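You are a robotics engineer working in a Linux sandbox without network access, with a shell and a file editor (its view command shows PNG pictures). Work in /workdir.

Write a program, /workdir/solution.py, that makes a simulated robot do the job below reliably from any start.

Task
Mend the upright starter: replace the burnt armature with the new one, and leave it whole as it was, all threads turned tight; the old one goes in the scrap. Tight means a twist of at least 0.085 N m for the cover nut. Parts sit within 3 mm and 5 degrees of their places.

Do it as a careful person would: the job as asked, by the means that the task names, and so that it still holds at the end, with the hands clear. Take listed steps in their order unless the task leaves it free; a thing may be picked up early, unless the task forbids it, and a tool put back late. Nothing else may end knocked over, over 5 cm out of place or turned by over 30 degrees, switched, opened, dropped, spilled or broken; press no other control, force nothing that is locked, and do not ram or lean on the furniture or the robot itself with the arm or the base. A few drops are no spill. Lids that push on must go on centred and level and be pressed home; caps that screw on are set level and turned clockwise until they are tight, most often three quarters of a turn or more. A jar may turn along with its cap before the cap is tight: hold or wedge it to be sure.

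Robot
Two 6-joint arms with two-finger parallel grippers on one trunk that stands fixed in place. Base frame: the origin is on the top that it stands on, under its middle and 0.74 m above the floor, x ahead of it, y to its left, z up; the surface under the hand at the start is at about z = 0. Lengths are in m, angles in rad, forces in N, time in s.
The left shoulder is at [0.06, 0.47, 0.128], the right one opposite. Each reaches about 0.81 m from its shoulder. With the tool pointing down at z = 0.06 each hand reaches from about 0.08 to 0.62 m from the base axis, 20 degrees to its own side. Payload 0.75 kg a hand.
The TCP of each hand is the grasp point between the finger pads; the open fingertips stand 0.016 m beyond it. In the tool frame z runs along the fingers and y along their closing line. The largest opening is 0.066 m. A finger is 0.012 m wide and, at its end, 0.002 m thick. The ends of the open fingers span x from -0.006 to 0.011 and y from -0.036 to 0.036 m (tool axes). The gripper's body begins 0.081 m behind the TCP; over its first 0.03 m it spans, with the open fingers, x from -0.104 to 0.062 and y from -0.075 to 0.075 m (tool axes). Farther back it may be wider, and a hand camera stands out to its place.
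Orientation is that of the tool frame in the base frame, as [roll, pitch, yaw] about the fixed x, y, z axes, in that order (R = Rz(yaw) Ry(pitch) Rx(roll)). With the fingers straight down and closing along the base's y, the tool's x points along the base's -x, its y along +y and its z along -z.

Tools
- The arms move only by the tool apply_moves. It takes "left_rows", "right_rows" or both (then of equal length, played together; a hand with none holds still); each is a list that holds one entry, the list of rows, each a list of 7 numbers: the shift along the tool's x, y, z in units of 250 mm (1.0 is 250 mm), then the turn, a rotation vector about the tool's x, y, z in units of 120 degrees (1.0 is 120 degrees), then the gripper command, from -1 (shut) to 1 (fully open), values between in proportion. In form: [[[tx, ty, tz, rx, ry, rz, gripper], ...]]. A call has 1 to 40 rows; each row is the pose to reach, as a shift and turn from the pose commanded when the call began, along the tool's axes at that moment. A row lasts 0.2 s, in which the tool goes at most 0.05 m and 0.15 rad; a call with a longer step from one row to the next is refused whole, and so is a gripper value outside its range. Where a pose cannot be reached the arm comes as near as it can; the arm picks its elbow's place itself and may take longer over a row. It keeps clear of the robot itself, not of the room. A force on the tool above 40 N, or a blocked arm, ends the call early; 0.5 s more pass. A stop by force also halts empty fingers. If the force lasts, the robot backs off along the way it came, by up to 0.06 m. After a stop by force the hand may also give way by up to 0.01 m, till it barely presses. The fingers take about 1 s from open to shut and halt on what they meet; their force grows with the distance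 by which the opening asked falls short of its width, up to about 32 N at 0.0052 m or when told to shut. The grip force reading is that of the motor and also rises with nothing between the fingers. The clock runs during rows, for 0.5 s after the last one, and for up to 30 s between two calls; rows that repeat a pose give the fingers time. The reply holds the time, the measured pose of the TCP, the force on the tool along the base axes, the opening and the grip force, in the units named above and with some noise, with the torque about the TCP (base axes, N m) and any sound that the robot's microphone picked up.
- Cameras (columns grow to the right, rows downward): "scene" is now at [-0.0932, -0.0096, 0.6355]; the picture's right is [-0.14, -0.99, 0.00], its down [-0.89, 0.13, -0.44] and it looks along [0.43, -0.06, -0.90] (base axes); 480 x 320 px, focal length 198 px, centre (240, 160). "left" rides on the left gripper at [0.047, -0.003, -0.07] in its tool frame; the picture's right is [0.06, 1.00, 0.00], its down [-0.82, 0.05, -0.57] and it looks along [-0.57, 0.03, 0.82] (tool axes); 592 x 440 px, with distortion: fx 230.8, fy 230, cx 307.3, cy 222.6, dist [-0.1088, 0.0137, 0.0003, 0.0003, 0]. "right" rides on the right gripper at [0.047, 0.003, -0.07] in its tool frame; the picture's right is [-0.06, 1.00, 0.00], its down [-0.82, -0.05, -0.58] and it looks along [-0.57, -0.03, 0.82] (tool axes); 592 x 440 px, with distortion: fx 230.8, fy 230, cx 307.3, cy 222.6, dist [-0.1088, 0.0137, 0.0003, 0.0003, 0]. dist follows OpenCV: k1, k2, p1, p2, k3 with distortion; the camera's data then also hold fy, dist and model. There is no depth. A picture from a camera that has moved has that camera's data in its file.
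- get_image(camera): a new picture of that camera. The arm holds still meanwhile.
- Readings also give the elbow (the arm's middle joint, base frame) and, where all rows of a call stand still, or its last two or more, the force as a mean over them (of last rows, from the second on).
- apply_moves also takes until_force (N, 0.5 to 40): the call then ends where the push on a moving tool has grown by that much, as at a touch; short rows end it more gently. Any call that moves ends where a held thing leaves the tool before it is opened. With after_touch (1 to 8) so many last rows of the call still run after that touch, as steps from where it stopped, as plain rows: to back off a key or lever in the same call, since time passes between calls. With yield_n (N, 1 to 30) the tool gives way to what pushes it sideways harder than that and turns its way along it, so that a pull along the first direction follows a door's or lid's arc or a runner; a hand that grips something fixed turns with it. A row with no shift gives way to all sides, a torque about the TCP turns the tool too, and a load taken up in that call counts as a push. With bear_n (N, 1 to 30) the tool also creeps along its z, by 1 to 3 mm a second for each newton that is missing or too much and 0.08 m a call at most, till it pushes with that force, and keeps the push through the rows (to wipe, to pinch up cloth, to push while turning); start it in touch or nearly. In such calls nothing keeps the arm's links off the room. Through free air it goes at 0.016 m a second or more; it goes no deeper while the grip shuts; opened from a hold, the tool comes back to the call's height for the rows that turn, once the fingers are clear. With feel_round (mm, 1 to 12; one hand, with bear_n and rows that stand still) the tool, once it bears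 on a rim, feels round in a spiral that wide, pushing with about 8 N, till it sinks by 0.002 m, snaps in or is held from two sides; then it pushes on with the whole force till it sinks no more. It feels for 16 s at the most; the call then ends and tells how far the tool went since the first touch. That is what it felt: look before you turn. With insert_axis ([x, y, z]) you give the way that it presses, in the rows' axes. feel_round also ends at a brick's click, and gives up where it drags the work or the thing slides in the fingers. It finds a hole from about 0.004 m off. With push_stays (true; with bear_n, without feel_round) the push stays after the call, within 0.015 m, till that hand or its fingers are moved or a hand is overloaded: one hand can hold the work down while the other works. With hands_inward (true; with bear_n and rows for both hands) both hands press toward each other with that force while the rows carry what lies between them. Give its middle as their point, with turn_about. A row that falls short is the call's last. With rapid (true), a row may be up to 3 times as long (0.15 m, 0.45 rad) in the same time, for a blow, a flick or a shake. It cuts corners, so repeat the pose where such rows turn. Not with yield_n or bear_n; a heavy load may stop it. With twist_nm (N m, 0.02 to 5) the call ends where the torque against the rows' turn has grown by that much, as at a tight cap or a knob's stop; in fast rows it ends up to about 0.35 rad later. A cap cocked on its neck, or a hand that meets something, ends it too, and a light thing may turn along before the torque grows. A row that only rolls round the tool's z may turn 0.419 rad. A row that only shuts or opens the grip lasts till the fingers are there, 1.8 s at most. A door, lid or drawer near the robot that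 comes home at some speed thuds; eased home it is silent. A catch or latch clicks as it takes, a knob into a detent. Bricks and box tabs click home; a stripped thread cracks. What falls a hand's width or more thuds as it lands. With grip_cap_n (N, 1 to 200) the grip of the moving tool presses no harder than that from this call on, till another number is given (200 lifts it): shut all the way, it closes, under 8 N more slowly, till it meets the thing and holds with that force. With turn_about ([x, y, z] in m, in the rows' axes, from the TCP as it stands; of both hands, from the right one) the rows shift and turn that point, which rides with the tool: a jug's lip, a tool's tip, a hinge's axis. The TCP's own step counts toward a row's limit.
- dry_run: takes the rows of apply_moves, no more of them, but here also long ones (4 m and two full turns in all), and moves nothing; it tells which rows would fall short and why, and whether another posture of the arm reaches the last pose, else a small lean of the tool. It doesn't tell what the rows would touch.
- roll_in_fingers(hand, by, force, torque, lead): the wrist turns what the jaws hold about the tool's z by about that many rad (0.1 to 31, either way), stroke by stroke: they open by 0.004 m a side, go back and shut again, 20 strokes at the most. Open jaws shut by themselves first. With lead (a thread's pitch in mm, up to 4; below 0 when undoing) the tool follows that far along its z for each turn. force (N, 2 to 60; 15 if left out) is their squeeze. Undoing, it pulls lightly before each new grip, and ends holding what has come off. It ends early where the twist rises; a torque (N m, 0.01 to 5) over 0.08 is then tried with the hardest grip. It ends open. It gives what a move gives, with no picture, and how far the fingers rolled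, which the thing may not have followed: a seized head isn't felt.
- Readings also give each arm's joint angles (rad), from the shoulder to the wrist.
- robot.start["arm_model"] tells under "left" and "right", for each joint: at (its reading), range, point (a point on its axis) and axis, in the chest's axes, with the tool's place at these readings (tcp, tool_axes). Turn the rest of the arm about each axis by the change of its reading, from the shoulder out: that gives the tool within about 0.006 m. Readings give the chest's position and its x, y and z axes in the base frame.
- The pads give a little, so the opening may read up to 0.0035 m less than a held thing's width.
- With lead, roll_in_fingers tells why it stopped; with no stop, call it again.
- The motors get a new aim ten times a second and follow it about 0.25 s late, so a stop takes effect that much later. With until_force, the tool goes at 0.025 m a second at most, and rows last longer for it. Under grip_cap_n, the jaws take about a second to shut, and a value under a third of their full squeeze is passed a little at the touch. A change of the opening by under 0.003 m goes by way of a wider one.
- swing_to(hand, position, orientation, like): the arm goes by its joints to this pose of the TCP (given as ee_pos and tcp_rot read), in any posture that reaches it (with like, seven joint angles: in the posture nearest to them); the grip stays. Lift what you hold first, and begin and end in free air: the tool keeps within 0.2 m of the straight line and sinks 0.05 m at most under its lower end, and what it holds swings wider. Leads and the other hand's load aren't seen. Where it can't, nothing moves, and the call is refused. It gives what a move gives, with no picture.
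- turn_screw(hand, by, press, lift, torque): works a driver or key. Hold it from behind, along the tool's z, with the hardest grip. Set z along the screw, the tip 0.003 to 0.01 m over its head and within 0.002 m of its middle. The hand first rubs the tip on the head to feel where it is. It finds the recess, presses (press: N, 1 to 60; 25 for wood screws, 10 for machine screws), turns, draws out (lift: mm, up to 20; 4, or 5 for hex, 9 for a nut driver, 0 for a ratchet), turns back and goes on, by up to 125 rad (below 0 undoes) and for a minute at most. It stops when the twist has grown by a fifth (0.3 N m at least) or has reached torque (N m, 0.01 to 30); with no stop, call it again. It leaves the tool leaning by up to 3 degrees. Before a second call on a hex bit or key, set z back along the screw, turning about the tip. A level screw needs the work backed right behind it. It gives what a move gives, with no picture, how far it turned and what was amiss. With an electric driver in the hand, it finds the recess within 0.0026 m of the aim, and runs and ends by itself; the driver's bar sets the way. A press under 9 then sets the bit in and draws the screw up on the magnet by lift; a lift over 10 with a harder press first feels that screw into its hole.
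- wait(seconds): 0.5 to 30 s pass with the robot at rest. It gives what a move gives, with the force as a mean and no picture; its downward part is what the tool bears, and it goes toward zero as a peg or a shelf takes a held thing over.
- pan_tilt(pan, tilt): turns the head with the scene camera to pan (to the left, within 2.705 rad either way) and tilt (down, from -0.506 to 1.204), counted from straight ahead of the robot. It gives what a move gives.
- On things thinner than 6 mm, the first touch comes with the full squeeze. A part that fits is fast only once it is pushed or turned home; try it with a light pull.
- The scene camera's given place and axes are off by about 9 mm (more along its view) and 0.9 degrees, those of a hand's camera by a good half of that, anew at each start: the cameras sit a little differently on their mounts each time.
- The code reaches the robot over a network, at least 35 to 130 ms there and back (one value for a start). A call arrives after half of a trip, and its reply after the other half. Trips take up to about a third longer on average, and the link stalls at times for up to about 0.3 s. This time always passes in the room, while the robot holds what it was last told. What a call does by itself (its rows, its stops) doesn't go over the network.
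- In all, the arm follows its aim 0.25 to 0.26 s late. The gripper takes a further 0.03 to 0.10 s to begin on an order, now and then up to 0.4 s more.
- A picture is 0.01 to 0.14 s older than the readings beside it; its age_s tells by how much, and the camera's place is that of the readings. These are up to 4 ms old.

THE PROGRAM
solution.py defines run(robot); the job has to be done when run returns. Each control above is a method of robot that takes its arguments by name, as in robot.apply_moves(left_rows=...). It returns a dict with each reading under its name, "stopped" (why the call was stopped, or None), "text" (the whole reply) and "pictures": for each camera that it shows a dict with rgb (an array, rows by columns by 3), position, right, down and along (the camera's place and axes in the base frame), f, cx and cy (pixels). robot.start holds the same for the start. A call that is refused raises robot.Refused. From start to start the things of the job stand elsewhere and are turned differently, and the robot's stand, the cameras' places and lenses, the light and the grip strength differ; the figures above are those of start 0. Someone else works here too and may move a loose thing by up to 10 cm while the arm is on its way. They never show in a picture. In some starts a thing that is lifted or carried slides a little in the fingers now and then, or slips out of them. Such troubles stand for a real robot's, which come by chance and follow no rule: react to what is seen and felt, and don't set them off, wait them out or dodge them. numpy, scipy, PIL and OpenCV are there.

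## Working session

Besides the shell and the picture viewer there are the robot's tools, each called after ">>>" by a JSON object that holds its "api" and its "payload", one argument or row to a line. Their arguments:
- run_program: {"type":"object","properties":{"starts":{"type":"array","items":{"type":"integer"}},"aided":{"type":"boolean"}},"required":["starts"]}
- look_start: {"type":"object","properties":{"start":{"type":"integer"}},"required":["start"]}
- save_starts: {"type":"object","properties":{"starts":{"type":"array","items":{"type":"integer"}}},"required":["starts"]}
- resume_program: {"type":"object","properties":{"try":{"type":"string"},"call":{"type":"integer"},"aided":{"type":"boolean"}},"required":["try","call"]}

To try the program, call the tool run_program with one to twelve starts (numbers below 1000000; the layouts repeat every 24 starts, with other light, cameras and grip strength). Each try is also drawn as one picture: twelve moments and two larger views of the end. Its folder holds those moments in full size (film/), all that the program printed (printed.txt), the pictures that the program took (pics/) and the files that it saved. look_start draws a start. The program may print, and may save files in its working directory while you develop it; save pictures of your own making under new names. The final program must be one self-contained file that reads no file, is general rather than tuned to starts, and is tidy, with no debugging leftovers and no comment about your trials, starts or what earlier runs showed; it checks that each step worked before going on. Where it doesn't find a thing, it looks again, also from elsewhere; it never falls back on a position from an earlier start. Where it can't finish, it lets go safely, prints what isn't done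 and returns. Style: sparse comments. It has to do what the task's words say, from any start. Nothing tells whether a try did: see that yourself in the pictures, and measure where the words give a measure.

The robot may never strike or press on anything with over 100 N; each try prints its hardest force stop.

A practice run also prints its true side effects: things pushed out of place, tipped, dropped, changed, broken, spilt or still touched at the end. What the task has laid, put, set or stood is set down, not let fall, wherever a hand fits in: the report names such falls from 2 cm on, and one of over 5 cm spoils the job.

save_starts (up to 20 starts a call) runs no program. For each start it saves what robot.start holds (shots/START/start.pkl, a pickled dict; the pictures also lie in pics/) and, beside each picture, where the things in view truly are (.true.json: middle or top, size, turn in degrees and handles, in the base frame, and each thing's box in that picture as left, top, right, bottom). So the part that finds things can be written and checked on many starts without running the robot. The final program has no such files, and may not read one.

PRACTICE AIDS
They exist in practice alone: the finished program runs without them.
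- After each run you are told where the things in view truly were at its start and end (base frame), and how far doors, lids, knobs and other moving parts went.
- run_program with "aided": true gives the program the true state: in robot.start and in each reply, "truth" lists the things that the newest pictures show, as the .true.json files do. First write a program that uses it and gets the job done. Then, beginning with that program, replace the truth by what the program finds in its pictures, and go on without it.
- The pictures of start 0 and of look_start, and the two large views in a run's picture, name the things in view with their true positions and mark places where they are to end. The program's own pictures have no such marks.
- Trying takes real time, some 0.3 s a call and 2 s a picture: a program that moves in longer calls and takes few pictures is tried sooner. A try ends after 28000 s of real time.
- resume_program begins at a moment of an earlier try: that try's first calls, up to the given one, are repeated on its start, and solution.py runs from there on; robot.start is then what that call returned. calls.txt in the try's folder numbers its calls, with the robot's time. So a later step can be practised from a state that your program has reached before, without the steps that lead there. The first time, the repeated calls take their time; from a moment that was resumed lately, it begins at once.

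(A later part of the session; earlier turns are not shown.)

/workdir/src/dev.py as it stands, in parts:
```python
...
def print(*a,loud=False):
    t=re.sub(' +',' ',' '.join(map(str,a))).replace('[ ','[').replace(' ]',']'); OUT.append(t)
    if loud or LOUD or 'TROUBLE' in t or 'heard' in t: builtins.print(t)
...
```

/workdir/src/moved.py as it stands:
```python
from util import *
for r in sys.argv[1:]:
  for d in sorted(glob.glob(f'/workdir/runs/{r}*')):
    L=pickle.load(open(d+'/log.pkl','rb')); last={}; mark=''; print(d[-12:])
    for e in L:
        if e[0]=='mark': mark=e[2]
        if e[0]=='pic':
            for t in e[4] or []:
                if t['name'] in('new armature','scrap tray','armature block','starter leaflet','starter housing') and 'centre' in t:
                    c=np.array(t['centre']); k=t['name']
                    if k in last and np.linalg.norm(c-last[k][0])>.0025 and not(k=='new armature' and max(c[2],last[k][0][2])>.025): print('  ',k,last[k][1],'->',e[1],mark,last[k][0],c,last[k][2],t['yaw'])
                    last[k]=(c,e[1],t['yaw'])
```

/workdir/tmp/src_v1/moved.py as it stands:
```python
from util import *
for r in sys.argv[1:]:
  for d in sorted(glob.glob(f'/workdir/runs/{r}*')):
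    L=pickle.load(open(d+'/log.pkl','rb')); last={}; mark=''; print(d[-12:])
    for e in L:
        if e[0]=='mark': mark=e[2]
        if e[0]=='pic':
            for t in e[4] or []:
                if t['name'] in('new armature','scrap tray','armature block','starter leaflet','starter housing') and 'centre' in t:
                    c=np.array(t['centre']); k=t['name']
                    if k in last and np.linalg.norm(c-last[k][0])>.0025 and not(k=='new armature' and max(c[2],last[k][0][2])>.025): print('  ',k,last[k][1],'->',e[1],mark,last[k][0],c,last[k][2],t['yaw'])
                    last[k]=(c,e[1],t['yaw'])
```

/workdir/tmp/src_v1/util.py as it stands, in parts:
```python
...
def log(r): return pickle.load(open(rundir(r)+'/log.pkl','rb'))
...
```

>>> {"api": "run_program", "payload": {
  "starts": [1,3,4,6,7,8,10,11,12,13,16,17],
  "aided": true
}}

```text
start 1: the program ran to its end; ended at 1467 s after 776 calls; force stops 0; side effects: none; picture: runs/020_start1/film.png
truly, at the start (base frame, m): starter housing middle [0.34, -0.01, 0.079], turned -75.0 degrees; starter can middle [0.34, -0.01, 0.086], turned -75.0 degrees; new armature middle [0.137, -0.053, 0.018], turned 46.0 degrees; brush plate middle [0.34, -0.01, 0.118], turned -75.0 degrees; starter end cover middle [0.34, -0.01, 0.134], turned -75.0 degrees; cover nut middle [0.331, 0.024, 0.152], turned -75.0 degrees; cover nut middle [0.349, -0.044, 0.152], turned -75.0 degrees; scrap top [0.246, -0.384, 0.004], turned -78.0 degrees; steel plate middle [0.413, 0.525, 0.021], turned -78.0 degrees; pressure plate middle [0.413, 0.385, 0.032], turned -80.0 degrees; ribbed plate rest middle [0.343, 0.455, 0.01], turned -90.0 degrees; armature block middle [0.22, -0.192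, 0.02], turned -107.0 degrees; steel plate middle [0.273, 0.525, 0.021], turned -83.0 degrees; steel plate middle [0.273, 0.385, 0.021], turned -94.0 degrees; scrap tray middle [0.246, -0.384, 0.018], turned -78.0 degrees; spring and bolt board middle [0.432, 0.71, 0.013], turned -90.0 degrees
truly, at the end (base frame, m): starter housing middle [0.34, -0.01, 0.079], turned -75.0 degrees; starter can middle [0.34, -0.01, 0.086], turned -75.0 degrees; brush plate middle [0.34, -0.011, 0.118], turned -75.0 degrees; starter end cover middle [0.34, -0.01, 0.134], turned 105.0 degrees; cover nut middle [0.331, 0.024, 0.152], turned -174.0 degrees; cover nut middle [0.349, -0.044, 0.152], turned 107.0 degrees; burnt armature middle [0.251, -0.388, 0.022], turned 0.0 degrees; scrap top [0.246, -0.385, 0.004], turned -78.0 degrees; steel plate middle [0.273, 0.385, 0.021], turned -94.0 degrees; pressure plate middle [0.413, 0.385, 0.032], turned -80.0 degrees; steel plate middle [0.273, 0.525, 0.021], turned -83.0 degrees; ribbed plate rest middle [0.343, 0.455, 0.01], turned -90.0 degrees; steel plate middle [0.413, 0.525, 0.021], turned -78.0 degrees; scrap tray middle [0.246, -0.385, 0.018], turned -78.0 degrees; clutch basket middle [0.278, 0.71, 0.048], turned -90.0 degrees; armature block middle [0.22, -0.192, 0.02], turned -107.0 degrees
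DONE

start 3: the program ran to its end; ended at 1338 s after 695 calls; force stops 0; side effects: none; picture: runs/020_start3/film.png
truly, at the start (base frame, m): starter housing middle [0.334, 0.027, 0.079], turned -90.0 degrees; starter can middle [0.334, 0.027, 0.086], turned -90.0 degrees; new armature middle [0.124, -0.129, 0.018], turned 168.0 degrees; brush plate middle [0.334, 0.027, 0.118], turned -90.0 degrees; starter end cover middle [0.334, 0.027, 0.134], turned -90.0 degrees; cover nut middle [0.333, 0.062, 0.152], turned -90.0 degrees; cover nut middle [0.334, -0.008, 0.152], turned -90.0 degrees; scrap top [0.207, -0.302, 0.004], turned -110.0 degrees; armature block middle [0.34, -0.139, 0.02], turned -90.0 degrees; scrap tray middle [0.207, -0.302, 0.018], turned -110.0 degrees; starter leaflet middle [0.592, -0.116, 0.133], turned -102.0 degrees; steel plate middle [0.273, 0.385, 0.021], turned -94.0 degrees; pressure plate middle [0.413, 0.385, 0.032], turned -80.0 degrees
truly, at the end (base frame, m): starter housing middle [0.334, 0.027, 0.079], turned -90.0 degrees; starter can middle [0.333, 0.027, 0.086], turned -90.0 degrees; brush plate middle [0.333, 0.027, 0.118], turned -90.0 degrees; starter end cover middle [0.333, 0.027, 0.134], turned -90.0 degrees; cover nut middle [0.334, 0.062, 0.152], turned 100.0 degrees; cover nut middle [0.334, -0.008, 0.152], turned 114.0 degrees; burnt armature middle [0.207, -0.294, 0.022], turned -21.0 degrees; scrap top [0.207, -0.302, 0.004], turned -111.0 degrees; steel plate middle [0.273, 0.385, 0.021], turned -94.0 degrees; pressure plate middle [0.413, 0.385, 0.032], turned -80.0 degrees; steel plate middle [0.273, 0.525, 0.021], turned -83.0 degrees; ribbed plate rest middle [0.343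, 0.455, 0.01], turned -90.0 degrees; steel plate middle [0.413, 0.525, 0.021], turned -78.0 degrees; scrap tray middle [0.207, -0.302, 0.018], turned -111.0 degrees; clutch basket middle [0.278, 0.71, 0.048], turned -90.0 degrees
DONE

start 4: the program ran to its end; ended at 1373 s after 693 calls; force stops 0; side effects: none; picture: runs/020_start4/film.png
truly, at the start (base frame, m): starter housing middle [0.331, -0.016, 0.079], turned -89.0 degrees; starter can middle [0.331, -0.016, 0.086], turned -89.0 degrees; new armature middle [0.212, -0.016, 0.018], turned 159.0 degrees; brush plate middle [0.331, -0.016, 0.118], turned -89.0 degrees; starter end cover middle [0.331, -0.016, 0.134], turned -89.0 degrees; cover nut middle [0.331, 0.019, 0.152], turned -89.0 degrees; cover nut middle [0.332, -0.051, 0.152], turned -89.0 degrees; scrap top [0.373, -0.351, 0.004], turned -73.0 degrees; scrap tray middle [0.373, -0.351, 0.018], turned -73.0 degrees; armature block middle [0.184, -0.183, 0.02], turned -79.0 degrees; starter leaflet middle [0.621, 0.001, 0.133], turned -89.0 degrees; steel plate middle [0.273, 0.385, 0.021], turned -94.0 degrees; pressure plate middle [0.413, 0.385, 0.032], turned -80.0 degrees
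truly, at the end (base frame, m): starter housing middle [0.332, -0.016, 0.079], turned -90.0 degrees; starter can middle [0.331, -0.017, 0.086], turned -90.0 degrees; brush plate middle [0.331, -0.016, 0.118], turned 90.0 degrees; starter end cover middle [0.331, -0.016, 0.134], turned -90.0 degrees; cover nut middle [0.331, 0.019, 0.152], turned 17.0 degrees; cover nut middle [0.332, -0.051, 0.152], turned 4.0 degrees; burnt armature middle [0.38, -0.355, 0.022], turned 4.0 degrees; scrap top [0.373, -0.352, 0.004], turned -73.0 degrees; steel plate middle [0.273, 0.385, 0.021], turned -94.0 degrees; pressure plate middle [0.413, 0.385, 0.032], turned -80.0 degrees; steel plate middle [0.273, 0.525, 0.021], turned -83.0 degrees; ribbed plate rest middle [0.343, 0.455, 0.01], turned -90.0 degrees; steel plate middle [0.413, 0.525, 0.021], turned -78.0 degrees; scrap tray middle [0.373, -0.352, 0.018], turned -73.0 degrees; clutch basket middle [0.278, 0.71, 0.048], turned -90.0 degrees
353 TROUBLE the right arm was stopped in row 9 (right hand): the held thing left the tool
DONE

start 6: the program ran to its end; ended at 608 s after 272 calls; force stops 0; side effects: none; picture: runs/020_start6/film.png
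truly, at the start (base frame, m): starter housing middle [0.348, 0.058, 0.079], turned -113.0 degrees; starter can middle [0.348, 0.058, 0.086], turned -113.0 degrees; new armature middle [0.436, -0.093, 0.018], turned 154.0 degrees; brush plate middle [0.348, 0.058, 0.118], turned -113.0 degrees; starter end cover middle [0.348, 0.058, 0.134], turned -113.0 degrees; cover nut middle [0.362, 0.09, 0.152], turned -113.0 degrees; cover nut middle [0.334, 0.026, 0.152], turned -113.0 degrees; scrap top [0.274, -0.356, 0.004], turned -120.0 degrees; armature block middle [0.238, -0.171, 0.02], turned -81.0 degrees; starter leaflet middle [0.56, -0.133, 0.133], turned -87.0 degrees; scrap tray middle [0.274, -0.356, 0.018], turned -120.0 degrees; steel plate middle [0.273, 0.385, 0.021], turned -94.0 degrees; pressure plate middle [0.413, 0.385, 0.032], turned -80.0 degrees
truly, at the end (base frame, m): starter housing middle [0.348, 0.058, 0.079], turned -113.0 degrees; starter can middle [0.348, 0.058, 0.086], turned -113.0 degrees; new armature middle [0.436, -0.093, 0.018], turned 154.0 degrees; brush plate middle [0.507, 0.236, 0.008], turned -90.0 degrees; starter end cover middle [0.184, 0.002, 0.017], turned -121.0 degrees; cover nut middle [0.467, 0.175, 0.007], turned 30.0 degrees; cover nut middle [0.245, -0.042, 0.007], turned 60.0 degrees; burnt armature middle [0.281, -0.355, 0.022], turned 161.0 degrees; scrap top [0.274, -0.355, 0.004], turned -120.0 degrees; steel plate middle [0.273, 0.385, 0.021], turned -94.0 degrees; pressure plate middle [0.413, 0.385, 0.032], turned -80.0 degrees; steel plate middle [0.273, 0.525, 0.021], turned -83.0 degrees; ribbed plate rest middle [0.343, 0.455, 0.01], turned -90.0 degrees; steel plate middle [0.413, 0.525,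 0.021], turned -78.0 degrees; scrap tray middle [0.274, -0.355, 0.018], turned -120.0 degrees; clutch basket middle [0.278, 0.71, 0.048], turned -90.0 degrees
257 TROUBLE no hand can move the new armature
259 TROUBLE no hand can move the new armature
261 TROUBLE no hand can move the new armature
263 TROUBLE no hand can move the new armature
265 TROUBLE no hand can move the new armature
267 TROUBLE no hand can move the new armature
FAILED no hand can move the new armature

start 7: the program ran to its end; ended at 1379 s after 710 calls; force stops 0; side effects: none; picture: runs/020_start7/film.png
truly, at the start (base frame, m): starter housing middle [0.345, -0.008, 0.079], turned -79.0 degrees; starter can middle [0.345, -0.008, 0.086], turned -79.0 degrees; new armature middle [0.169, 0.087, 0.018], turned -149.0 degrees; brush plate middle [0.345, -0.008, 0.118], turned -79.0 degrees; starter end cover middle [0.345, -0.008, 0.134], turned -79.0 degrees; cover nut middle [0.338, 0.026, 0.152], turned -79.0 degrees; cover nut middle [0.352, -0.043, 0.152], turned -79.0 degrees; scrap top [0.35, -0.311, 0.004], turned -121.0 degrees; armature block middle [0.217, -0.112, 0.02], turned -94.0 degrees; scrap tray middle [0.35, -0.311, 0.018], turned -121.0 degrees; starter leaflet middle [0.598, 0.047, 0.133], turned -97.0 degrees; steel plate middle [0.273, 0.385, 0.021], turned -94.0 degrees; pressure plate middle [0.413, 0.385, 0.032], turned -80.0 degrees
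truly, at the end (base frame, m): starter housing middle [0.345, -0.008, 0.079], turned -79.0 degrees; starter can middle [0.345, -0.009, 0.086], turned -79.0 degrees; brush plate middle [0.345, -0.009, 0.118], turned -79.0 degrees; starter end cover middle [0.345, -0.008, 0.134], turned 101.0 degrees; cover nut middle [0.338, 0.026, 0.152], turned 17.0 degrees; cover nut middle [0.351, -0.043, 0.152], turned 47.0 degrees; burnt armature middle [0.36, -0.311, 0.022], turned -42.0 degrees; scrap top [0.35, -0.311, 0.004], turned -121.0 degrees; steel plate middle [0.273, 0.385, 0.021], turned -94.0 degrees; pressure plate middle [0.413, 0.385, 0.032], turned -80.0 degrees; steel plate middle [0.273, 0.525, 0.021], turned -83.0 degrees; ribbed plate rest middle [0.343, 0.455, 0.01], turned -90.0 degrees; steel plate middle [0.413, 0.525, 0.021], turned -78.0 degrees; scrap tray middle [0.35, -0.311, 0.018], turned -121.0 degrees; clutch basket middle [0.278, 0.71, 0.048], turned -90.0 degrees
307 TROUBLE the left arm doesn't reach
DONE

start 8: the program ran to its end; ended at 1178 s after 592 calls; force stops 0; side effects: none; picture: runs/020_start8/film.png
truly, at the start (base frame, m): starter housing middle [0.218, 0.111, 0.079], turned -132.0 degrees; starter can middle [0.218, 0.111, 0.086], turned -132.0 degrees; new armature middle [0.222, -0.056, 0.018], turned 88.0 degrees; brush plate middle [0.218, 0.111, 0.118], turned -132.0 degrees; starter end cover middle [0.218, 0.111, 0.134], turned -132.0 degrees; cover nut middle [0.242, 0.137, 0.152], turned -132.0 degrees; cover nut middle [0.195, 0.085, 0.152], turned -132.0 degrees; scrap top [0.296, -0.318, 0.004], turned -112.0 degrees; armature block middle [0.38, -0.095, 0.02], turned -102.0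 degrees; steel plate middle [0.273, 0.385, 0.021], turned -94.0 degrees; pressure plate middle [0.413, 0.385, 0.032], turned -80.0 degrees; scrap tray middle [0.296, -0.318, 0.018], turned -112.0 degrees; ribbed plate rest middle [0.343, 0.455, 0.01], turned -90.0 degrees; starter leaflet middle [0.602, -0.006, 0.133], turned -100.0 degrees; steel plate middle [0.273, 0.525, 0.021], turned -83.0 degrees; steel plate middle [0.413, 0.525, 0.021], turned -78.0 degrees
truly, at the end (base frame, m): starter housing middle [0.218, 0.111, 0.079], turned -132.0 degrees; starter can middle [0.218, 0.111, 0.086], turned -133.0 degrees; brush plate middle [0.218, 0.111, 0.118], turned -133.0 degrees; starter end cover middle [0.218, 0.11, 0.134], turned -133.0 degrees; cover nut middle [0.242, 0.137, 0.152], turned 60.0 degrees; cover nut middle [0.195, 0.085, 0.152], turned -70.0 degrees; burnt armature middle [0.297, -0.307, 0.022], turned 170.0 degrees; scrap top [0.297, -0.316, 0.004], turned -112.0 degrees; steel plate middle [0.273, 0.385, 0.021], turned -94.0 degrees; pressure plate middle [0.413, 0.385, 0.032], turned -80.0 degrees; steel plate middle [0.273, 0.525, 0.021], turned -83.0 degrees; ribbed plate rest middle [0.343, 0.455, 0.01], turned -90.0 degrees; steel plate middle [0.413, 0.525, 0.021], turned -78.0 degrees; scrap tray middle [0.297, -0.316, 0.018], turned -112.0 degrees; clutch basket middle [0.278, 0.71, 0.048], turned -90.0 degrees
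DONE

start 10: the program ran to its end; ended at 866 s after 434 calls; force stops 0; side effects: none; picture: runs/020_start10/film.png
truly, at the start (base frame, m): starter housing middle [0.197, 0.046, 0.079], turned -62.0 degrees; starter can middle [0.197, 0.046, 0.086], turned -62.0 degrees; new armature middle [0.347, -0.092, 0.018], turned 5.0 degrees; brush plate middle [0.197, 0.046, 0.118], turned -62.0 degrees; starter end cover middle [0.197, 0.046, 0.134], turned -62.0 degrees; cover nut middle [0.181, 0.077, 0.152], turned -62.0 degrees; cover nut middle [0.213, 0.015, 0.152], turned -62.0 degrees; scrap top [0.229, -0.356, 0.004], turned -71.0 degrees; starter leaflet middle [0.493, -0.054, 0.133], turned -89.0 degrees; armature block middle [0.22, -0.142, 0.02], turned -88.0 degrees; scrap tray middle [0.229, -0.356, 0.018], turned -71.0 degrees
truly, at the end (base frame, m): starter housing middle [0.197, 0.046, 0.079], turned -62.0 degrees; starter can middle [0.197, 0.046, 0.086], turned -63.0 degrees; new armature middle [0.197, 0.046, 0.085], turned -167.0 degrees; brush plate middle [0.288, 0.142, 0.013], turned -50.0 degrees; starter end cover middle [0.056, 0.12, 0.017], turned -67.0 degrees; cover nut middle [0.272, 0.167, 0.007], turned 123.0 degrees; burnt armature middle [0.229, -0.358, 0.022], turned -172.0 degrees; scrap top [0.229, -0.358, 0.004], turned -71.0 degrees; steel plate middle [0.273, 0.435, 0.021], turned -94.0 degrees; pressure plate middle [0.413, 0.435, 0.032], turned -80.0 degrees; ribbed plate rest middle [0.343, 0.505, 0.01], turned -90.0 degrees; steel plate middle [0.273, 0.575, 0.021], turned -83.0 degrees; scrap tray middle [0.229, -0.358, 0.018], turned -71.0 degrees; steel plate middle [0.413, 0.575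, 0.021], turned -78.0 degrees
198 TROUBLE the left arm was stopped in row 14 (left hand): the held thing left the tool
300 TROUBLE the fingers don't get round the brush plate
326 TROUBLE the fingers don't get round the brush plate
352 TROUBLE the fingers don't get round the brush plate
378 TROUBLE the fingers don't get round the brush plate
404 TROUBLE the fingers don't get round the brush plate
430 TROUBLE the fingers don't get round the brush plate
FAILED the fingers don't get round the brush plate

start 11: the program ran to its end; ended at 1354 s after 722 calls; force stops 0; side effects: none; picture: runs/020_start11/film.png
truly, at the start (base frame, m): starter housing middle [0.319, 0.06, 0.079], turned -91.0 degrees; starter can middle [0.319, 0.06, 0.086], turned -91.0 degrees; new armature middle [0.149, -0.003, 0.018], turned -76.0 degrees; brush plate middle [0.319, 0.06, 0.118], turned -91.0 degrees; starter end cover middle [0.319, 0.06, 0.134], turned -91.0 degrees; cover nut middle [0.32, 0.095, 0.152], turned -91.0 degrees; cover nut middle [0.319, 0.025, 0.152], turned -91.0 degrees; scrap top [0.143, -0.264, 0.004], turned -83.0 degrees; armature block middle [0.304, -0.189, 0.02], turned -104.0 degrees; scrap tray middle [0.143, -0.264, 0.018], turned -83.0 degrees; starter leaflet middle [0.556, 0.089, 0.133], turned -89.0 degrees; steel plate middle [0.273, 0.385, 0.021], turned -94.0 degrees; pressure plate middle [0.413, 0.385, 0.032], turned -80.0 degrees; ribbed plate rest middle [0.343, 0.455, 0.01], turned -90.0 degrees
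truly, at the end (base frame, m): starter housing middle [0.319, 0.06, 0.079], turned -91.0 degrees; starter can middle [0.32, 0.06, 0.086], turned -91.0 degrees; brush plate middle [0.32, 0.06, 0.118], turned -91.0 degrees; starter end cover middle [0.319, 0.059, 0.134], turned -91.0 degrees; cover nut middle [0.32, 0.095, 0.152], turned -72.0 degrees; cover nut middle [0.319, 0.025, 0.152], turned -113.0 degrees; burnt armature middle [0.144, -0.271, 0.022], turned 7.0 degrees; scrap top [0.143, -0.264, 0.004], turned -83.0 degrees; steel plate middle [0.273, 0.385, 0.021], turned -94.0 degrees; pressure plate middle [0.413, 0.385, 0.032], turned -80.0 degrees; steel plate middle [0.273, 0.525, 0.021], turned -83.0 degrees; ribbed plate rest middle [0.343, 0.455, 0.01], turned -90.0 degrees; steel plate middle [0.413, 0.525, 0.021], turned -78.0 degrees; armature block middle [0.304, -0.189, 0.02], turned -104.0 degrees; clutch basket middle [0.278, 0.71, 0.048], turned -90.0 degrees; scrap tray middle [0.143, -0.264, 0.018], turned -83.0 degrees
132 TROUBLE the cover nut doesn't come off
DONE

start 12: the program ran to its end; ended at 1260 s after 636 calls; force stops 0; side effects: none; picture: runs/020_start12/film.png
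truly, at the start (base frame, m): starter housing middle [0.215, 0.09, 0.079], turned -100.0 degrees; starter can middle [0.215, 0.09, 0.086], turned -100.0 degrees; new armature middle [0.353, -0.032, 0.018], turned 29.0 degrees; brush plate middle [0.215, 0.09, 0.118], turned -100.0 degrees; starter end cover middle [0.215, 0.09, 0.134], turned -100.0 degrees; cover nut middle [0.221, 0.125, 0.152], turned -100.0 degrees; cover nut middle [0.208, 0.056, 0.152], turned -100.0 degrees; scrap top [0.223, -0.332, 0.004], turned -79.0 degrees; armature block middle [0.195, -0.136, 0.02], turned -65.0 degrees; scrap tray middle [0.223, -0.332, 0.018], turned -79.0 degrees; starter leaflet middle [0.592, -0.063, 0.133], turned -79.0 degrees; steel plate middle [0.273, 0.435, 0.021], turned -94.0 degrees; pressure plate middle [0.413, 0.435, 0.032], turned -80.0 degrees
truly, at the end (base frame, m): starter housing middle [0.214, 0.09, 0.079], turned -100.0 degrees; starter can middle [0.215, 0.091, 0.086], turned -100.0 degrees; brush plate middle [0.214, 0.09, 0.118], turned -100.0 degrees; starter end cover middle [0.214, 0.091, 0.134], turned -100.0 degrees; cover nut middle [0.221, 0.125, 0.152], turned 13.0 degrees; cover nut middle [0.208, 0.056, 0.152], turned -87.0 degrees; burnt armature middle [0.232, -0.336, 0.022], turned -179.0 degrees; scrap top [0.223, -0.333, 0.004], turned -79.0 degrees; steel plate middle [0.273, 0.435, 0.021], turned -94.0 degrees; pressure plate middle [0.413, 0.435, 0.032], turned -80.0 degrees; ribbed plate rest middle [0.343, 0.505, 0.01], turned -90.0 degrees; steel plate middle [0.273, 0.575, 0.021], turned -83.0 degrees; steel plate middle [0.413, 0.575, 0.021], turned -78.0 degrees; scrap tray middle [0.223, -0.333, 0.018],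 turned -79.0 degrees
DONE

start 13: the program ran to its end; ended at 1279 s after 645 calls; force stops 0; side effects: none; picture: runs/020_start13/film.png
truly, at the start (base frame, m): starter housing middle [0.344, 0.095, 0.079], turned -85.0 degrees; starter can middle [0.344, 0.095, 0.086], turned -85.0 degrees; new armature middle [0.361, -0.039, 0.018], turned 165.0 degrees; brush plate middle [0.344, 0.095, 0.118], turned -85.0 degrees; starter end cover middle [0.344, 0.095, 0.134], turned -85.0 degrees; cover nut middle [0.341, 0.13, 0.152], turned -85.0 degrees; cover nut middle [0.347, 0.06, 0.152], turned -85.0 degrees; scrap top [0.302, -0.337, 0.004], turned -79.0 degrees; armature block middle [0.321, -0.156, 0.02], turned -113.0 degrees; starter leaflet middle [0.577, 0.05, 0.133], turned -99.0 degrees; steel plate middle [0.273, 0.385, 0.021], turned -94.0 degrees; pressure plate middle [0.413, 0.385, 0.032], turned -80.0 degrees; scrap tray middle [0.302, -0.337, 0.018], turned -79.0 degrees; ribbed plate rest middle [0.343, 0.455, 0.01], turned -90.0 degrees
truly, at the end (base frame, m): starter housing middle [0.344, 0.095, 0.079], turned -85.0 degrees; starter can middle [0.344, 0.095, 0.086], turned -86.0 degrees; brush plate middle [0.344, 0.095, 0.118], turned -86.0 degrees; starter end cover middle [0.344, 0.096, 0.134], turned -86.0 degrees; cover nut middle [0.341, 0.13, 0.152], turned -7.0 degrees; cover nut middle [0.347, 0.06, 0.152], turned -168.0 degrees; burnt armature middle [0.306, -0.332, 0.022], turned 179.0 degrees; scrap top [0.303, -0.335, 0.004], turned -79.0 degrees; steel plate middle [0.273, 0.385, 0.021], turned -94.0 degrees; pressure plate middle [0.413, 0.385, 0.032], turned -80.0 degrees; steel plate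 middle [0.273, 0.525, 0.021], turned -83.0 degrees; ribbed plate rest middle [0.343, 0.455, 0.01], turned -90.0 degrees; steel plate middle [0.413, 0.525, 0.021], turned -78.0 degrees; scrap tray middle [0.303, -0.335, 0.018], turned -79.0 degrees; clutch basket middle [0.278, 0.71, 0.048], turned -90.0 degrees
DONE

start 16: the program ran to its end; ended at 823 s after 402 calls; force stops 0; side effects: none; picture: runs/020_start16/film.png
truly, at the start (base frame, m): starter housing middle [0.189, 0.048, 0.079], turned -86.0 degrees; starter can middle [0.189, 0.048, 0.086], turned -86.0 degrees; new armature middle [0.372, -0.09, 0.018], turned -172.0 degrees; brush plate middle [0.189, 0.048, 0.118], turned -86.0 degrees; starter end cover middle [0.189, 0.048, 0.134], turned -86.0 degrees; cover nut middle [0.187, 0.083, 0.152], turned -86.0 degrees; cover nut middle [0.192, 0.013, 0.152], turned -86.0 degrees; scrap top [0.275, -0.366, 0.004], turned -82.0 degrees; armature block middle [0.221, -0.193, 0.02], turned -94.0 degrees; scrap tray middle [0.275, -0.366, 0.018], turned -82.0 degrees; starter leaflet middle [0.585, 0.021, 0.133], turned -95.0 degrees; steel plate middle [0.273, 0.385, 0.021], turned -94.0 degrees; pressure plate middle [0.413, 0.385, 0.032], turned -80.0 degrees
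truly, at the end (base frame, m): starter housing middle [0.189, 0.048, 0.079], turned -86.0 degrees; starter can middle [0.189, 0.048, 0.086], turned -86.0 degrees; new armature middle [0.19, 0.048, 0.085], turned -176.0 degrees; brush plate middle [0.19, 0.048, 0.118], turned -86.0 degrees; starter end cover middle [0.4, 0.047, 0.017], turned -59.0 degrees; cover nut middle [0.355, 0.036, 0.007], turned 119.0 degrees; burnt armature middle [0.271, -0.366, 0.022], turned -5.0 degrees; scrap top [0.275, -0.367, 0.004], turned -83.0 degrees; steel plate middle [0.273, 0.385, 0.021], turned -94.0 degrees; pressure plate middle [0.413, 0.385, 0.032], turned -80.0 degrees; steel plate middle [0.273, 0.525, 0.021], turned -83.0 degrees; ribbed plate rest middle [0.343, 0.455, 0.01], turned -90.0 degrees; scrap tray middle [0.275, -0.367, 0.018], turned -83.0 degrees; steel plate middle [0.413, 0.525, 0.021], turned -78.0 degrees; clutch basket middle [0.278, 0.71, 0.048], turned -90.0 degrees; armature block middle [0.221, -0.193, 0.02], turned -94.0 degrees
261 TROUBLE the right arm was stopped in row 21 (right hand): the held thing left the tool
390 TROUBLE no hand can move the end cover
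392 TROUBLE no hand can move the end cover
394 TROUBLE no hand can move the end cover
396 TROUBLE no hand can move the end cover
397 TROUBLE no hand can move the end cover
398 TROUBLE no hand can move the end cover
FAILED no hand can move the end cover

start 17: the program ran to its end; ended at 1307 s after 655 calls; force stops 0; side effects: none; picture: runs/020_start17/film.png
truly, at the start (base frame, m): starter housing middle [0.301, 0.003, 0.079], turned -115.0 degrees; starter can middle [0.301, 0.003, 0.086], turned -115.0 degrees; new armature middle [0.396, -0.156, 0.018], turned 149.0 degrees; brush plate middle [0.301, 0.003, 0.118], turned -115.0 degrees; starter end cover middle [0.301, 0.003, 0.134], turned -115.0 degrees; cover nut middle [0.316, 0.035, 0.152], turned -115.0 degrees; cover nut middle [0.286, -0.028, 0.152], turned -115.0 degrees; scrap top [0.386, -0.37, 0.004], turned -94.0 degrees; steel plate middle [0.413, 0.525, 0.021], turned -78.0 degrees; pressure plate middle [0.413, 0.385, 0.032], turned -80.0 degrees; ribbed plate rest middle [0.343, 0.455, 0.01], turned -90.0 degrees; armature block middle [0.285, -0.175, 0.02], turned -108.0 degrees; steel plate middle [0.273, 0.525, 0.021], turned -83.0 degrees; steel plate middle [0.273, 0.385, 0.021], turned -94.0 degrees; scrap tray middle [0.386, -0.37, 0.018], turned -94.0 degrees; spring and bolt board middle [0.432, 0.71, 0.013], turned -90.0 degrees
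truly, at the end (base frame, m): starter housing middle [0.301, 0.003, 0.079], turned -115.0 degrees; starter can middle [0.301, 0.003, 0.086], turned -115.0 degrees; brush plate middle [0.301, 0.004, 0.118], turned -115.0 degrees; starter end cover middle [0.301, 0.003, 0.134], turned -115.0 degrees; cover nut middle [0.316, 0.035, 0.152], turned -20.0 degrees; cover nut middle [0.286, -0.029, 0.152], turned -20.0 degrees; burnt armature middle [0.4, -0.352, 0.022], turned -172.0 degrees; scrap top [0.386, -0.37, 0.004], turned -94.0 degrees; steel plate middle [0.273, 0.385, 0.021], turned -94.0 degrees; pressure plate middle [0.413, 0.385, 0.032], turned -80.0 degrees; steel plate middle [0.273, 0.525, 0.021], turned -83.0 degrees; ribbed plate rest middle [0.343, 0.455, 0.01], turned -90.0 degrees; steel plate middle [0.413, 0.525, 0.021], turned -78.0 degrees; scrap tray middle [0.386, -0.37, 0.018], turned -94.0 degrees; clutch basket middle [0.278, 0.71, 0.048], turned -90.0 degrees; armature block middle [0.285, -0.175, 0.02], turned -108.0 degrees
104 TROUBLE the cover nut isn't seen in the hand
DONE
```

```bash
cd /workdir; ls -l --time-style=full-iso runs/020_start{1,6}/{solution.py,out.txt} | cut -c30-; echo == 10; grep -n -B5 -A9 "198 TROUBLE" runs/020_start10/out.txt | cut -c1-170;  grep -n -B12 "300 TROUBLE" runs/020_start10/out.txt | cut -c1-170; echo == 16;  grep -n -B5 -A22 "261 TROUBLE" runs/020_start16/out.txt | cut -c1-170; grep -n -B8 "390 TROUBLE" runs/020_start16/out.txt | cut -c1-170; echo == 4;  grep -n -B6 -A12 "353 TROUBLE" runs/020_start4/out.txt | cut -c1-170
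```

```text
9 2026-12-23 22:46:30.642154339 +0000 runs/020_start1/out.txt
3 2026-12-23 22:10:02.307192318 +0000 runs/020_start1/solution.py
2 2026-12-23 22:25:13.056391726 +0000 runs/020_start6/out.txt
3 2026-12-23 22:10:01.823842417 +0000 runs/020_start6/solution.py
== 10
71-193 round brush plate l z 136.4 err [0.3 0.3 0.8] [-0.3 -0.1 0.] F [-0.1, 2.3, -0.5] Tz -0.01 op 0.0556
72-194 pinched l z 136.4 F [-0.8, 1.8, 0.7] Tz -0.01 op 0.0416
73-195 lifted l z 166.4 err [0.1 1.2 -1.6] [0.4 0.1 0.1] F [-1.2, 4.4, -4.1] Tz -0.03 op 0.0416
74-196 held brush plate 0.56 m 0 [0.08 -0.01 0.54] [-0.16 0.34 0.43]
75-197 STOPPED stopped in row 14 (left hand): the held thing left the tool; the commanded pose is now the measured one
76:198 TROUBLE the left arm was stopped in row 14 (left hand): the held thing left the tool
77-203 search brush plate 0.64 m 5 [-12.06 -0.54 3.69] [-0.08 -0.67 130.21]
78-203 MARK scrap 0 t 450.7
79-206 learn 0.73 m 3 [0.75 0.55 -0.55] [-0.04 0.01 0.03]
80-207 round burnt armature r z 133.1 err [0.4 0.2 -0.8] [-0. 0. 0.2] F [1.7, 5.2, 0.8] Tz 0.13 op 0.0288
81-208 pinched r z 133.2 F [-2.2, -3.3, 0.4] Tz 0.0 op 0.0208
82-209 lifted r z 130.1 err [0.1 0.9 5.] [0.7 -0.3 -0.4] F [4.7, 9.7, 2.1] Tz 0.03 op 0.0208
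83-210 held burnt armature 0.59 m 1 [1.94 0.48 -1.17] [-0.21 0.57 -0.19]
84-212 held burnt armature 0.59 m 1 [-0.19 -0.67 2.09] [0.29 0.3 0.25]
85-212 spot scrap tray 0.97 m 0 [1.63 -0.7 0.36] [0.1 0.04 -0.16] 1.00
133-278 spot brush plate 0.29 m 3 [0.42 -1.73 3.48] [0.15 -0.02 -1.13] 0.86
134-280 search brush plate 0.65 m 1 [0.77 -0.04 2.36] [0.38 0.01 -50.1]
135-282 spot brush plate 0.31 m 5 [0.01 -2.02 4.08] [0.31 0.08 -0.79] 0.87
136-284 search brush plate 0.67 m 1 [-0.01 -0.32 2.02] [0.49 -0.09 -50.32]
137-286 spot brush plate 0.26 m 6 [-0.64 -1.15 4.78] [0.13 -0.1 -0.42] 0.89
138-288 search brush plate 0.66 m 5 [-0.53 0.23 3.03] [0.05 -0.7 129.6]
139-290 spot brush plate 0.27 m 5 [-0.03 -1.4 4.43] [0.21 -0.17 -0.7] 0.86
140-292 search brush plate 0.65 m 1 [0.37 -0.13 2.94] [0.58 -0.03 -50.43]
141-294 spot brush plate 0.27 m 6 [-0.5 -1.34 4.59] [0.25 -0.11 -1.14] 0.87
142-296 search brush plate 0.63 m 5 [-0.57 0.64 2.76] [0.14 -0.58 129.82]
143-298 spot brush plate 0.26 m 6 [0.04 -2.6 4.91] [0.12 -0.02 -1.4] 0.84
144-300 search brush plate 0.64 m 1 [0.62 -0.62 2.41] [0.45 0.06 -50.34]
145:300 TROUBLE the fingers don't get round the brush plate
== 16
98-253 MARK install 5 t 552.6
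99-255 spot new armature 0.65 m 0 [1.55 -0.79 -1.16] [0.13 0.02 0.54] 0.70
100-258 round new armature r z 28.8 err [-0.3 -0.5 -0.4] [-0.1 0.1 -0.] F [2.1, 3.2, -0.2] Tz -0.01 op 0.0289
101-259 pinched r z 28.9 F [3.7, 5.6, 0.8] Tz 0.0 op 0.0218
102-260 STOPPED stopped in row 21 (right hand): the held thing left the tool; the commanded pose is now the measured one
103:261 TROUBLE the right arm was stopped in row 21 (right hand): the held thing left the tool
104-267 search new armature 0.56 m 5 [-6.43 6.09 18.97] [-74.78 65.72 74.63]
105-270 spot new armature 0.58 m 1 [-0.09 -2.22 -1.4] [0.28 0.04 0.35] 0.66
106-279 round new armature r z 29.6 err [0.2 1. -0.2] [0.3 -0. -0.1] F [1.7, 1.2, 0.7] Tz 0.04 op 0.0286
107-280 pinched r z 29.3 F [-0.6, -1.2, 1.2] Tz 0.04 op 0.0216
108-283 lifted r z 13.3 err [-1.2 1.1 -3.3] [-0.2 0.1 0.2] F [3.6, 5.7, -3.5] Tz -0.07 op 0.0209
109-284 held new armature 0.72 m 1 [-3.31 -0.2 -0.36] [0.11 -1.22 0.14]
110-286 held new armature 0.63 m 1 [-0.24 0. -1.62] [0.01 -0.54 0.01]
111-286 learn 0.86 m 1 [-0.65 0.46 0.24] [-0.14 -0.07 -0.02]
112-288 held new armature 0.60 m 1 [0.19 -1.28 0.21] [0.47 0.16 0.54]
113-288 learn 0.84 m 3 [0.45 0.41 0.08] [-0.06 0.01 0.04]
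114-296 aimed r z 117.7 err [-0.8 -0.5 0.7] [-0.1 -0.2 -0.1] F [-0.4, -1.5, -4.5] Tz -0.03 op 0.0209
115-297 lower r z 116.6 err [0.4 1.7 3.2] [0.5 -0.2 0.3] F [4.0, 13.2, 1.0] Tz -0.04 op 0.0209
116-298 lower r z 110.1 err [-0.2 0.7 1.2] [0.2 0. 0.1] F [5.4, 14.6, 0.1] Tz 0.13 op 0.0209
117-299 lower r z 107.2 err [0.4 0.8 2.7] [0.3 -0.1 0.3] F [4.7, 13.7, 1.7] Tz -0.07 op 0.0209
118-300 lower r z 102.3 err [0.1 0.9 2.2] [0.3 -0. 0.1] F [4.0, 7.6, 1.5] Tz 0.04 op 0.0209
119-301 lower r z 95.7 err [-0.3 0.9 -0.] [0.3 0.1 0.1] F [2.0, 9.5, 0.0] Tz -0.11 op 0.0209
120-302 lower r z 92.0 err [0.8 0.6 0.7] [0.3 -0.2 -0.] F [-0.3, -0.9, -0.6] Tz -0.04 op 0.0209
121-303 lower r z 88.4 err [0.3 1. 1.5] [0.3 -0.1 0.4] F [-0.2, 0.9, 0.7] Tz -0.09 op 0.0209
122-304 lower r z 84.2 err [0.7 1.1 1.7] [0.4 -0.1 -0.1] F [5.4, 14.2, 0.2] Tz -0.01 op 0.0209
123-305 lower r z 78.1 err [0. 0.6 0.] [-0. 0.1 0.1] F [-0.8, -3.8, -1.5] Tz -0.1 op 0.0209
124-306 lower r z 76.2 err [-0.1 0.9 2.5] [0.5 0. 0.1] F [5.9, 14.1, -1.3] Tz -0.06 op 0.0209
125-307 lower r z 71.2 err [0.6 0.9 2.] [0.5 -0.1 -0.] F [0.4, 0.8, 0.1] Tz -0.04 op 0.0209
177-380 lower r z 114.4 err [0.9 -0.4 4.5] [0.1 -0.2 -0.] F [-0.5, 1.3, 7.6] Tz -0.15 op 0.0416
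178-381 held brush plate 0.58 m 0 [0.03 0.03 -0.29] [-0.02 0.27 0.07]
179-381 short 0.00 m 0 [0.87 -0.2 0.65] [-0.34 -0.27 -0.06]
180-385 learn 0.52 m 2 [-0.17 -0.24 0.14] [-0.01 0.14 0.02]
181-385 seated brush plate 0.64 m 0 [0.36 0.32 -0.07] [-0.04 -0.51 0.01]
182-385 MARK install 2 t 782.0
183-388 spot end cover 0.09 m 3 [5.97 -9.71 0.87] [-0.05 -0.04 4.68] -0.14
184-390 search end cover 0.70 m 4 [44.38 -68.91 -1.24] [-0.01 -0.1 121.08]
185:390 TROUBLE no hand can move the end cover
== 4
172-346 spot end cover 0.63 m 0 [0.47 -0.03 0.23] [0.1 -0.05 0.02] 0.87
173-348 round end cover r z 20.8 err [-0.2 0.3 -0.9] [0.2 -0.1 -0.1] F [-0.6, -0.2, -1.1] Tz -0.02 op 0.0655
174-349 pinched r z 20.9 F [-0.4, -3.4, 0.1] Tz -0.04 op 0.0512
175-350 lifted r z 33.5 err [-0.5 -0.4 -3.2] [-0.3 0.3 0.] F [-2.2, -8.0, -3.7] Tz -0.02 op 0.0512
176-351 held end cover 0.62 m 0 [0.01 -0. -0.91] [0.06 -0.28 -0.15]
177-352 STOPPED stopped in row 9 (right hand): the held thing left the tool; the commanded pose is now the measured one
178:353 TROUBLE the right arm was stopped in row 9 (right hand): the held thing left the tool
179-358 search end cover 0.70 m 1 [-74.04 48.34 -0.66] [-0.04 0.15 -62.68]
180-361 spot end cover 0.66 m 1 [-0.7 2.36 1.6] [0.17 -0.01 0.33] 0.73
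181-364 round end cover r z 20.8 err [0.2 -0.1 -0.1] [-0.1 0.2 0.3] F [1.6, 7.5, 0.1] Tz -0.07 op 0.066
182-365 pinched r z 20.9 F [4.1, 11.0, 1.0] Tz 0.02 op 0.0512
183-366 lifted r z 32.0 err [0.4 -0.6 -4.] [-0.2 0.1 0.2] F [1.2, 4.3, -1.4] Tz 0.03 op 0.0512
184-367 held end cover 0.61 m 0 [1.15 0.03 -0.35] [-0.12 0.13 0.29]
185-369 held end cover 0.64 m 0 [0.04 0. 0.04] [-0.01 0.08 0.02]
186-369 learn 0.73 m 4 [0.46 -0.36 -0.22] [-0.06 -0.04 -0.1]
187-371 held end cover 0.64 m 0 [-0.05 0.02 -0.02] [-0.07 -0.09 0.01]
188-371 learn 0.63 m 1 [-0.22 -0.13 0.04] [-0. -0.02 -0.11]
189-379 aimed r z 140.5 err [0.3 -0.1 0.5] [0.2 -0.1 -0.] F [0.6, 1.2, -1.8] Tz 0.01 op 0.0512
190-380 lower r z 138.8 err [-0.1 0. 2.7] [-0. 0. 0.] F [8.1, 12.7, 2.8] Tz 0.01 op 0.0512
```

```bash
cd /workdir; echo == 7;  grep -n -B7 -A8 "TROUBLE" runs/020_start7/out.txt | cut -c1-150; echo == 11;  grep -n -B26 -A10 "TROUBLE" runs/020_start11/out.txt | cut -c1-150; echo == 17;  grep -n -B7 -A8 "TROUBLE" runs/020_start17/out.txt | cut -c1-150; cd src; python moved.py 020
```

```text
== 7
101-292 held new armature 0.75 m 6 [5.12 -0.1 -1.39] [-0.02 3.85 0.11]
102-295 held new armature 0.63 m 3 [6.25 0.11 3.85] [-0.08 4.34 -0.01]
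103-297 held new armature 0.61 m 0 [0.15 0.57 0.09] [-0.25 0.09 -0.18]
104-297 learn 0.74 m 3 [-0.02 0.91 0.35] [-0.24 -0.09 0.03]
105-299 held new armature 0.55 m 4 [9.02 -0.17 4.14] [0.08 5.63 0.07]
106-299 learn 0.76 m 1 [-0.03 0.27 -0.08] [-0.11 -0.04 -0.02]
107-307 aimed l z 119.0 err [-0.5 1. 2.] [0.4 -0. -0.] F [-9.4, 14.2, -9.5] Tz -0.01 op 0.0209
108:307 TROUBLE the left arm doesn't reach
109-311 held new armature 0.67 m 7 [-8.55 -0.03 -5.01] [0.02 -5.59 0.04]
110-313 held new armature 0.62 m 0 [-0.1 0.17 0.25] [-0.07 0.02 -0.06]
111-315 lower l z 32.2 err [0.2 0.1 2.9] [0.1 -0.2 0.4] F [3.2, -3.0, 2.0] Tz -0.06 op 0.0209
112-316 lower l z 31.9 err [0.3 0. 5.5] [0. -0.1 0.1] F [-0.4, 1.2, 1.5] Tz 0.07 op 0.0209
113-320 spot new armature 0.59 m 26 [4.13 -5.1 -10.29] [-0.47 -0.27 0.33] 0.34
114-322 spot new armature 0.58 m 0 [-0.09 -0.28 0.03] [-0.12 -0.07 -0.07] 0.32
115-325 round new armature l z 29.9 err [0.4 0.3 0.9] [0. -0.3 0.] F [0.4, 0.2, -0.1] Tz -0.02 op 0.0288
116-326 pinched l z 30.0 F [0.3, 0.5, -0.2] Tz -0.04 op 0.0212
== 11
11-28 learn 0.84 m 1 [-0.56 0.11 -0.26] [-0.01 -0.16 -0.06]
12-31 learn 0.71 m 1 [0.21 0. 0.13] [-0.13 0.06 0.05]
13-33 learn 0.70 m 2 [0.24 0.24 0.06] [-0.04 0.12 0.11]
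14-35 learn 0.70 m 1 [-0.06 -0.16 -0.22] [0.01 0. -0.08]
15-35 MARK set_aside 3 t 91.3
16-37 learn 0.79 m 0 [0.01 0.12 0.19] [-0.01 -0.05 0.03]
17-40 round cover nut l z 164.8 err [-0.6 0. 0.3] [-0.2 0.2 0.] F [-0.8, 0.3, -0.5] Tz 0.05 op 0.0224
18-49 turned -240 l z 165.6 F [4.5, -7.6, 2.9] Tz -0.13 op 0.0099
19-55 turned -239 l z 166.1 F [4.9, -7.1, 3.2] Tz -0.16 op 0.0099
20-63 turned -240 l z 166.5 F [5.5, -6.5, 6.6] Tz -0.13 op 0.0099
21-67 turned -239 l z 166.7 F [-2.7, 4.1, 0.0] Tz -0.15 op 0.0099
22-71 turned -239 l z 167.5 F [-3.2, 3.9, 0.4] Tz -0.11 op 0.0099
23-81 turned -240 l z 167.9 F [-4.1, 7.0, 1.0] Tz -0.14 op 0.0102
24-87 turned -240 l z 168.5 F [0.6, -0.7, 0.2] Tz -0.13 op 0.0099
25-92 turned -239 l z 169.3 F [1.7, -3.2, 0.8] Tz -0.13 op 0.0099
26-96 turned -240 l z 169.1 F [-4.4, 9.0, 0.2] Tz -0.12 op 0.0102
27-100 turned -239 l z 169.5 F [3.9, -7.0, 3.1] Tz -0.13 op 0.0099
28-101 pulled l z 171.6 err [-0.7 0.7 -2.3] [0.2 0.2 0.] F [-6.8, 11.9, -5.0] Tz 0.0 op 0.0099
29-106 turned -239 l z 170.0 F [4.0, -4.9, 1.5] Tz -0.1 op 0.0102
30-107 pulled l z 170.3 err [-0.5 0.1 -4.2] [0.3 0.3 0.1] F [-5.9, 10.5, -3.5] Tz 0.01 op 0.0102
31-115 turned -240 l z 170.0 F [3.9, -4.4, 2.5] Tz -0.12 op 0.0102
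32-116 pulled l z 169.9 err [-0.5 0.3 -4.5] [0.3 0.2 -0.] F [-7.0, 10.3, 0.2] Tz 0.0 op 0.0102
33-121 turned -239 l z 169.8 F [-1.2, 2.3, 0.4] Tz -0.13 op 0.0099
34-122 pulled l z 171.1 err [0.1 -0.2 -3.2] [-0. 0. 0.] F [-7.4, 10.9, -0.4] Tz 0.06 op 0.0099
35-130 turned -239 l z 170.0 F [0.3, -1.4, 1.1] Tz -0.05 op 0.0102
36-131 pulled l z 169.7 err [-0.2 0.1 -4.7] [0. 0. 0.3] F [-2.5, 5.5, -0.1] Tz 0.03 op 0.0102
37:132 TROUBLE the cover nut doesn't come off
38-138 learn 0.66 m 3 [0.29 -0.46 -0.16] [0.04 -0.15 0.13]
39-141 round cover nut l z 169.5 err [0.5 0.1 -0.] [0. 0. -0.1] F [3.9, -4.7, 0.8] Tz -0.01 op 0.0221
40-144 turned -239 l z 170.0 F [2.4, -4.4, 0.9] Tz -0.13 op 0.0099
41-145 pulled l z 173.4 err [-0. 0.2 -1.1] [0.2 0.1 0.1] F [-6.2, 12.2, -5.5] Tz -0.03 op 0.0099
42-145 pinched l z 173.4 F [-6.2, 12.2, -5.5] Tz -0.03 op 0.0099
43-147 held cover nut 0.83 m 0 [-0.79 -0.02 0.63] [0.11 -1.1 0.01]
44-149 held cover nut 0.84 m 0 [-0.19 0.13 0.25] [0.01 -0.21 -0.12]
45-151 lower l z 7.2 err [0.1 -0.8 1.4] [-0.3 -0.1 0.] F [0.1, -1.7, 3.2] Tz -0.03 op 0.0099
46-152 lower l z 2.4 err [-0. -0.3 -0.6] [-0.1 -0.1 -0.] F [0.8, -3.1, 2.9] Tz 0.03 op 0.0099
47-153 lower l z 1.4 err [0. -0.9 1.1] [-0.3 -0.1 -0.] F [0.8, -1.6, 3.7] Tz 0.02 op 0.0099
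== 17
23-93 turned -299 r z 168.6 F [4.5, 9.7, 6.3] Tz -0.15 op 0.0101
24-97 turned -299 r z 169.4 F [-2.3, -6.8, -0.3] Tz -0.12 op 0.0101
25-101 turned -300 r z 170.2 F [2.7, 6.3, 4.5] Tz -0.12 op 0.0101
26-102 pulled r z 175.9 err [0.7 -0.2 1.2] [0. -0.2 -0.1] F [-2.0, -5.6, -3.4] Tz 0.01 op 0.0101
27-102 pinched r z 175.9 F [-2.0, -5.6, -3.4] Tz 0.01 op 0.0101
28-104 held cover nut 0.33 m 1 [-1.35 0.12 1.26] [0.06 -2.28 -0.09]
29-104 held cover nut 0.34 m 0 [-1.66 0.07 1.76] [0.07 -2.58 -0.05]
30:104 TROUBLE the cover nut isn't seen in the hand
31-108 held cover nut 0.59 m 1 [-1.32 0.01 1.04] [0.01 -2.05 -0.01]
32-110 lower r z 4.2 err [-0. 0.5 0.2] [0.3 -0.1 0.] F [-0.8, 0.5, 2.8] Tz 0.0 op 0.0101
33-111 lower r z 1.8 err [-0.3 0.6 0.6] [-0.1 0.1 0.] F [-2.0, -11.6, 1.1] Tz -0.03 op 0.0101
34-112 lower r z 0.2 err [-0.4 1. 1.9] [0.3 0.1 0.] F [1.4, 8.1, 8.2] Tz 0.01 op 0.0101
35-113 lower r z -0.1 err [-0.2 1.4 4.4] [0.5 0. 0.] F [0.3, 5.7, 10.1] Tz -0.01 op 0.0101
36-117 spot cover nut 0.76 m 0 [0.2 0.03 -1.04] [-0.01 0.05 0.] 0.94
37-117 MARK set_aside 4 t 255.3
38-121 learn 0.66 m 1 [0.35 0.27 -0.02] [-0.08 0.07 -0.02]
s/020_start1
/020_start10
/020_start11
/020_start12
/020_start13
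/020_start16
   new armature 255 -> 267 install 5 [ 0.372 -0.09   0.018] [ 0.367 -0.081  0.018] -172.0 -172.0
/020_start17
   new armature 240 -> 242 install 5 [ 0.396 -0.156  0.018] [ 0.372 -0.207  0.018] 149.0 157.0
s/020_start3
s/020_start4
s/020_start6
s/020_start7
s/020_start8
```

```bash
cd /workdir/src; python - <<'E'
from util import *
for r,name,a,b in (('020_start10','plate',190,282),('020_start10','nut',196,282),('020_start4','cover',345,362),('020_start16','cover',385,392)):
    print(r,name)
    for e in log(r):
        if e[0]=='pic' and a<=e[1]<=b:
            t=[(t['centre'],t['yaw'],t['tilt'],t.get('size')) for t in e[4] if name in t['name'] and ('brush' in t['name'] or name!='plate') and 'centre' in t and (name!='cover' or 'end' in t['name'])]
            if t and (e[1]<205 or e[1]>270): print(' ',e[1],e[2],t)
E
python util.py 020_start10 2 1.0 - 196 203 278 280; grep -n "heard" ../runs/020*/out.txt | head
```

```text
020_start10 plate
  190 left [([0.197, 0.046, 0.118], -63.0, 0, [0.084, 0.052, 0.016])]
  196 left [([0.197, 0.047, 0.17], -63.0, 1, [0.084, 0.052, 0.016])]
  203 left [([0.288, 0.142, 0.013], -50.0, 14, [0.084, 0.052, 0.016])]
  271 right [([0.288, 0.142, 0.013], -50.0, 14, [0.084, 0.052, 0.016])]
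  275 right [([0.288, 0.142, 0.013], -50.0, 14, [0.084, 0.052, 0.016])]
  278 left [([0.288, 0.142, 0.013], -50.0, 14, [0.084, 0.052, 0.016])]
  280 left [([0.288, 0.142, 0.013], -50.0, 14, [0.084, 0.052, 0.016])]
  282 left [([0.288, 0.142, 0.013], -50.0, 14, [0.084, 0.052, 0.016])]
020_start10 nut
  196 left [([0.278, 0.16, 0.007], 120.0, 0, [0.014, 0.014, 0.014]), ([0.116, -0.058, 0.007], 30.0, 0, [0.014, 0.014, 0.014])]
  203 left [([0.272, 0.167, 0.007], 123.0, 0, [0.014, 0.014, 0.014]), ([0.116, -0.058, 0.007], 30.0, 0, [0.014, 0.014, 0.014])]
  271 right [([0.272, 0.167, 0.007], 123.0, 0, [0.014, 0.014, 0.014]), ([0.116, -0.058, 0.007], 30.0, 0, [0.014, 0.014, 0.014])]
  275 right [([0.272, 0.167, 0.007], 123.0, 0, [0.014, 0.014, 0.014]), ([0.116, -0.058, 0.007], 30.0, 0, [0.014, 0.014, 0.014])]
  278 left [([0.272, 0.167, 0.007], 123.0, 0, [0.014, 0.014, 0.014]), ([0.116, -0.058, 0.007], 30.0, 0, [0.014, 0.014, 0.014])]
  280 left [([0.272, 0.167, 0.007], 123.0, 0, [0.014, 0.014, 0.014]), ([0.116, -0.058, 0.007], 30.0, 0, [0.014, 0.014, 0.014])]
  282 left [([0.272, 0.167, 0.007], 123.0, 0, [0.014, 0.014, 0.014]), ([0.116, -0.058, 0.007], 30.0, 0, [0.014, 0.014, 0.014])]
020_start4 cover
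  346 right [([0.158, 0.079, 0.017], -61.0, 0, [0.084, 0.052, 0.034])]
  351 right [([0.157, 0.079, 0.05], -60.0, 1, [0.084, 0.052, 0.034])]
  358 left [([0.214, 0.053, 0.017], -63.0, 0, [0.084, 0.052, 0.034])]
  361 right [([0.214, 0.053, 0.017], -63.0, 0, [0.084, 0.052, 0.034])]
020_start16 cover
  385 right [([0.356, 0.116, 0.017], -60.0, 0, [0.084, 0.052, 0.034])]
  388 left [([0.4, 0.047, 0.017], -59.0, 0, [0.084, 0.052, 0.034])]
  390 left [([0.4, 0.047, 0.017], -59.0, 0, [0.084, 0.052, 0.034])]
```

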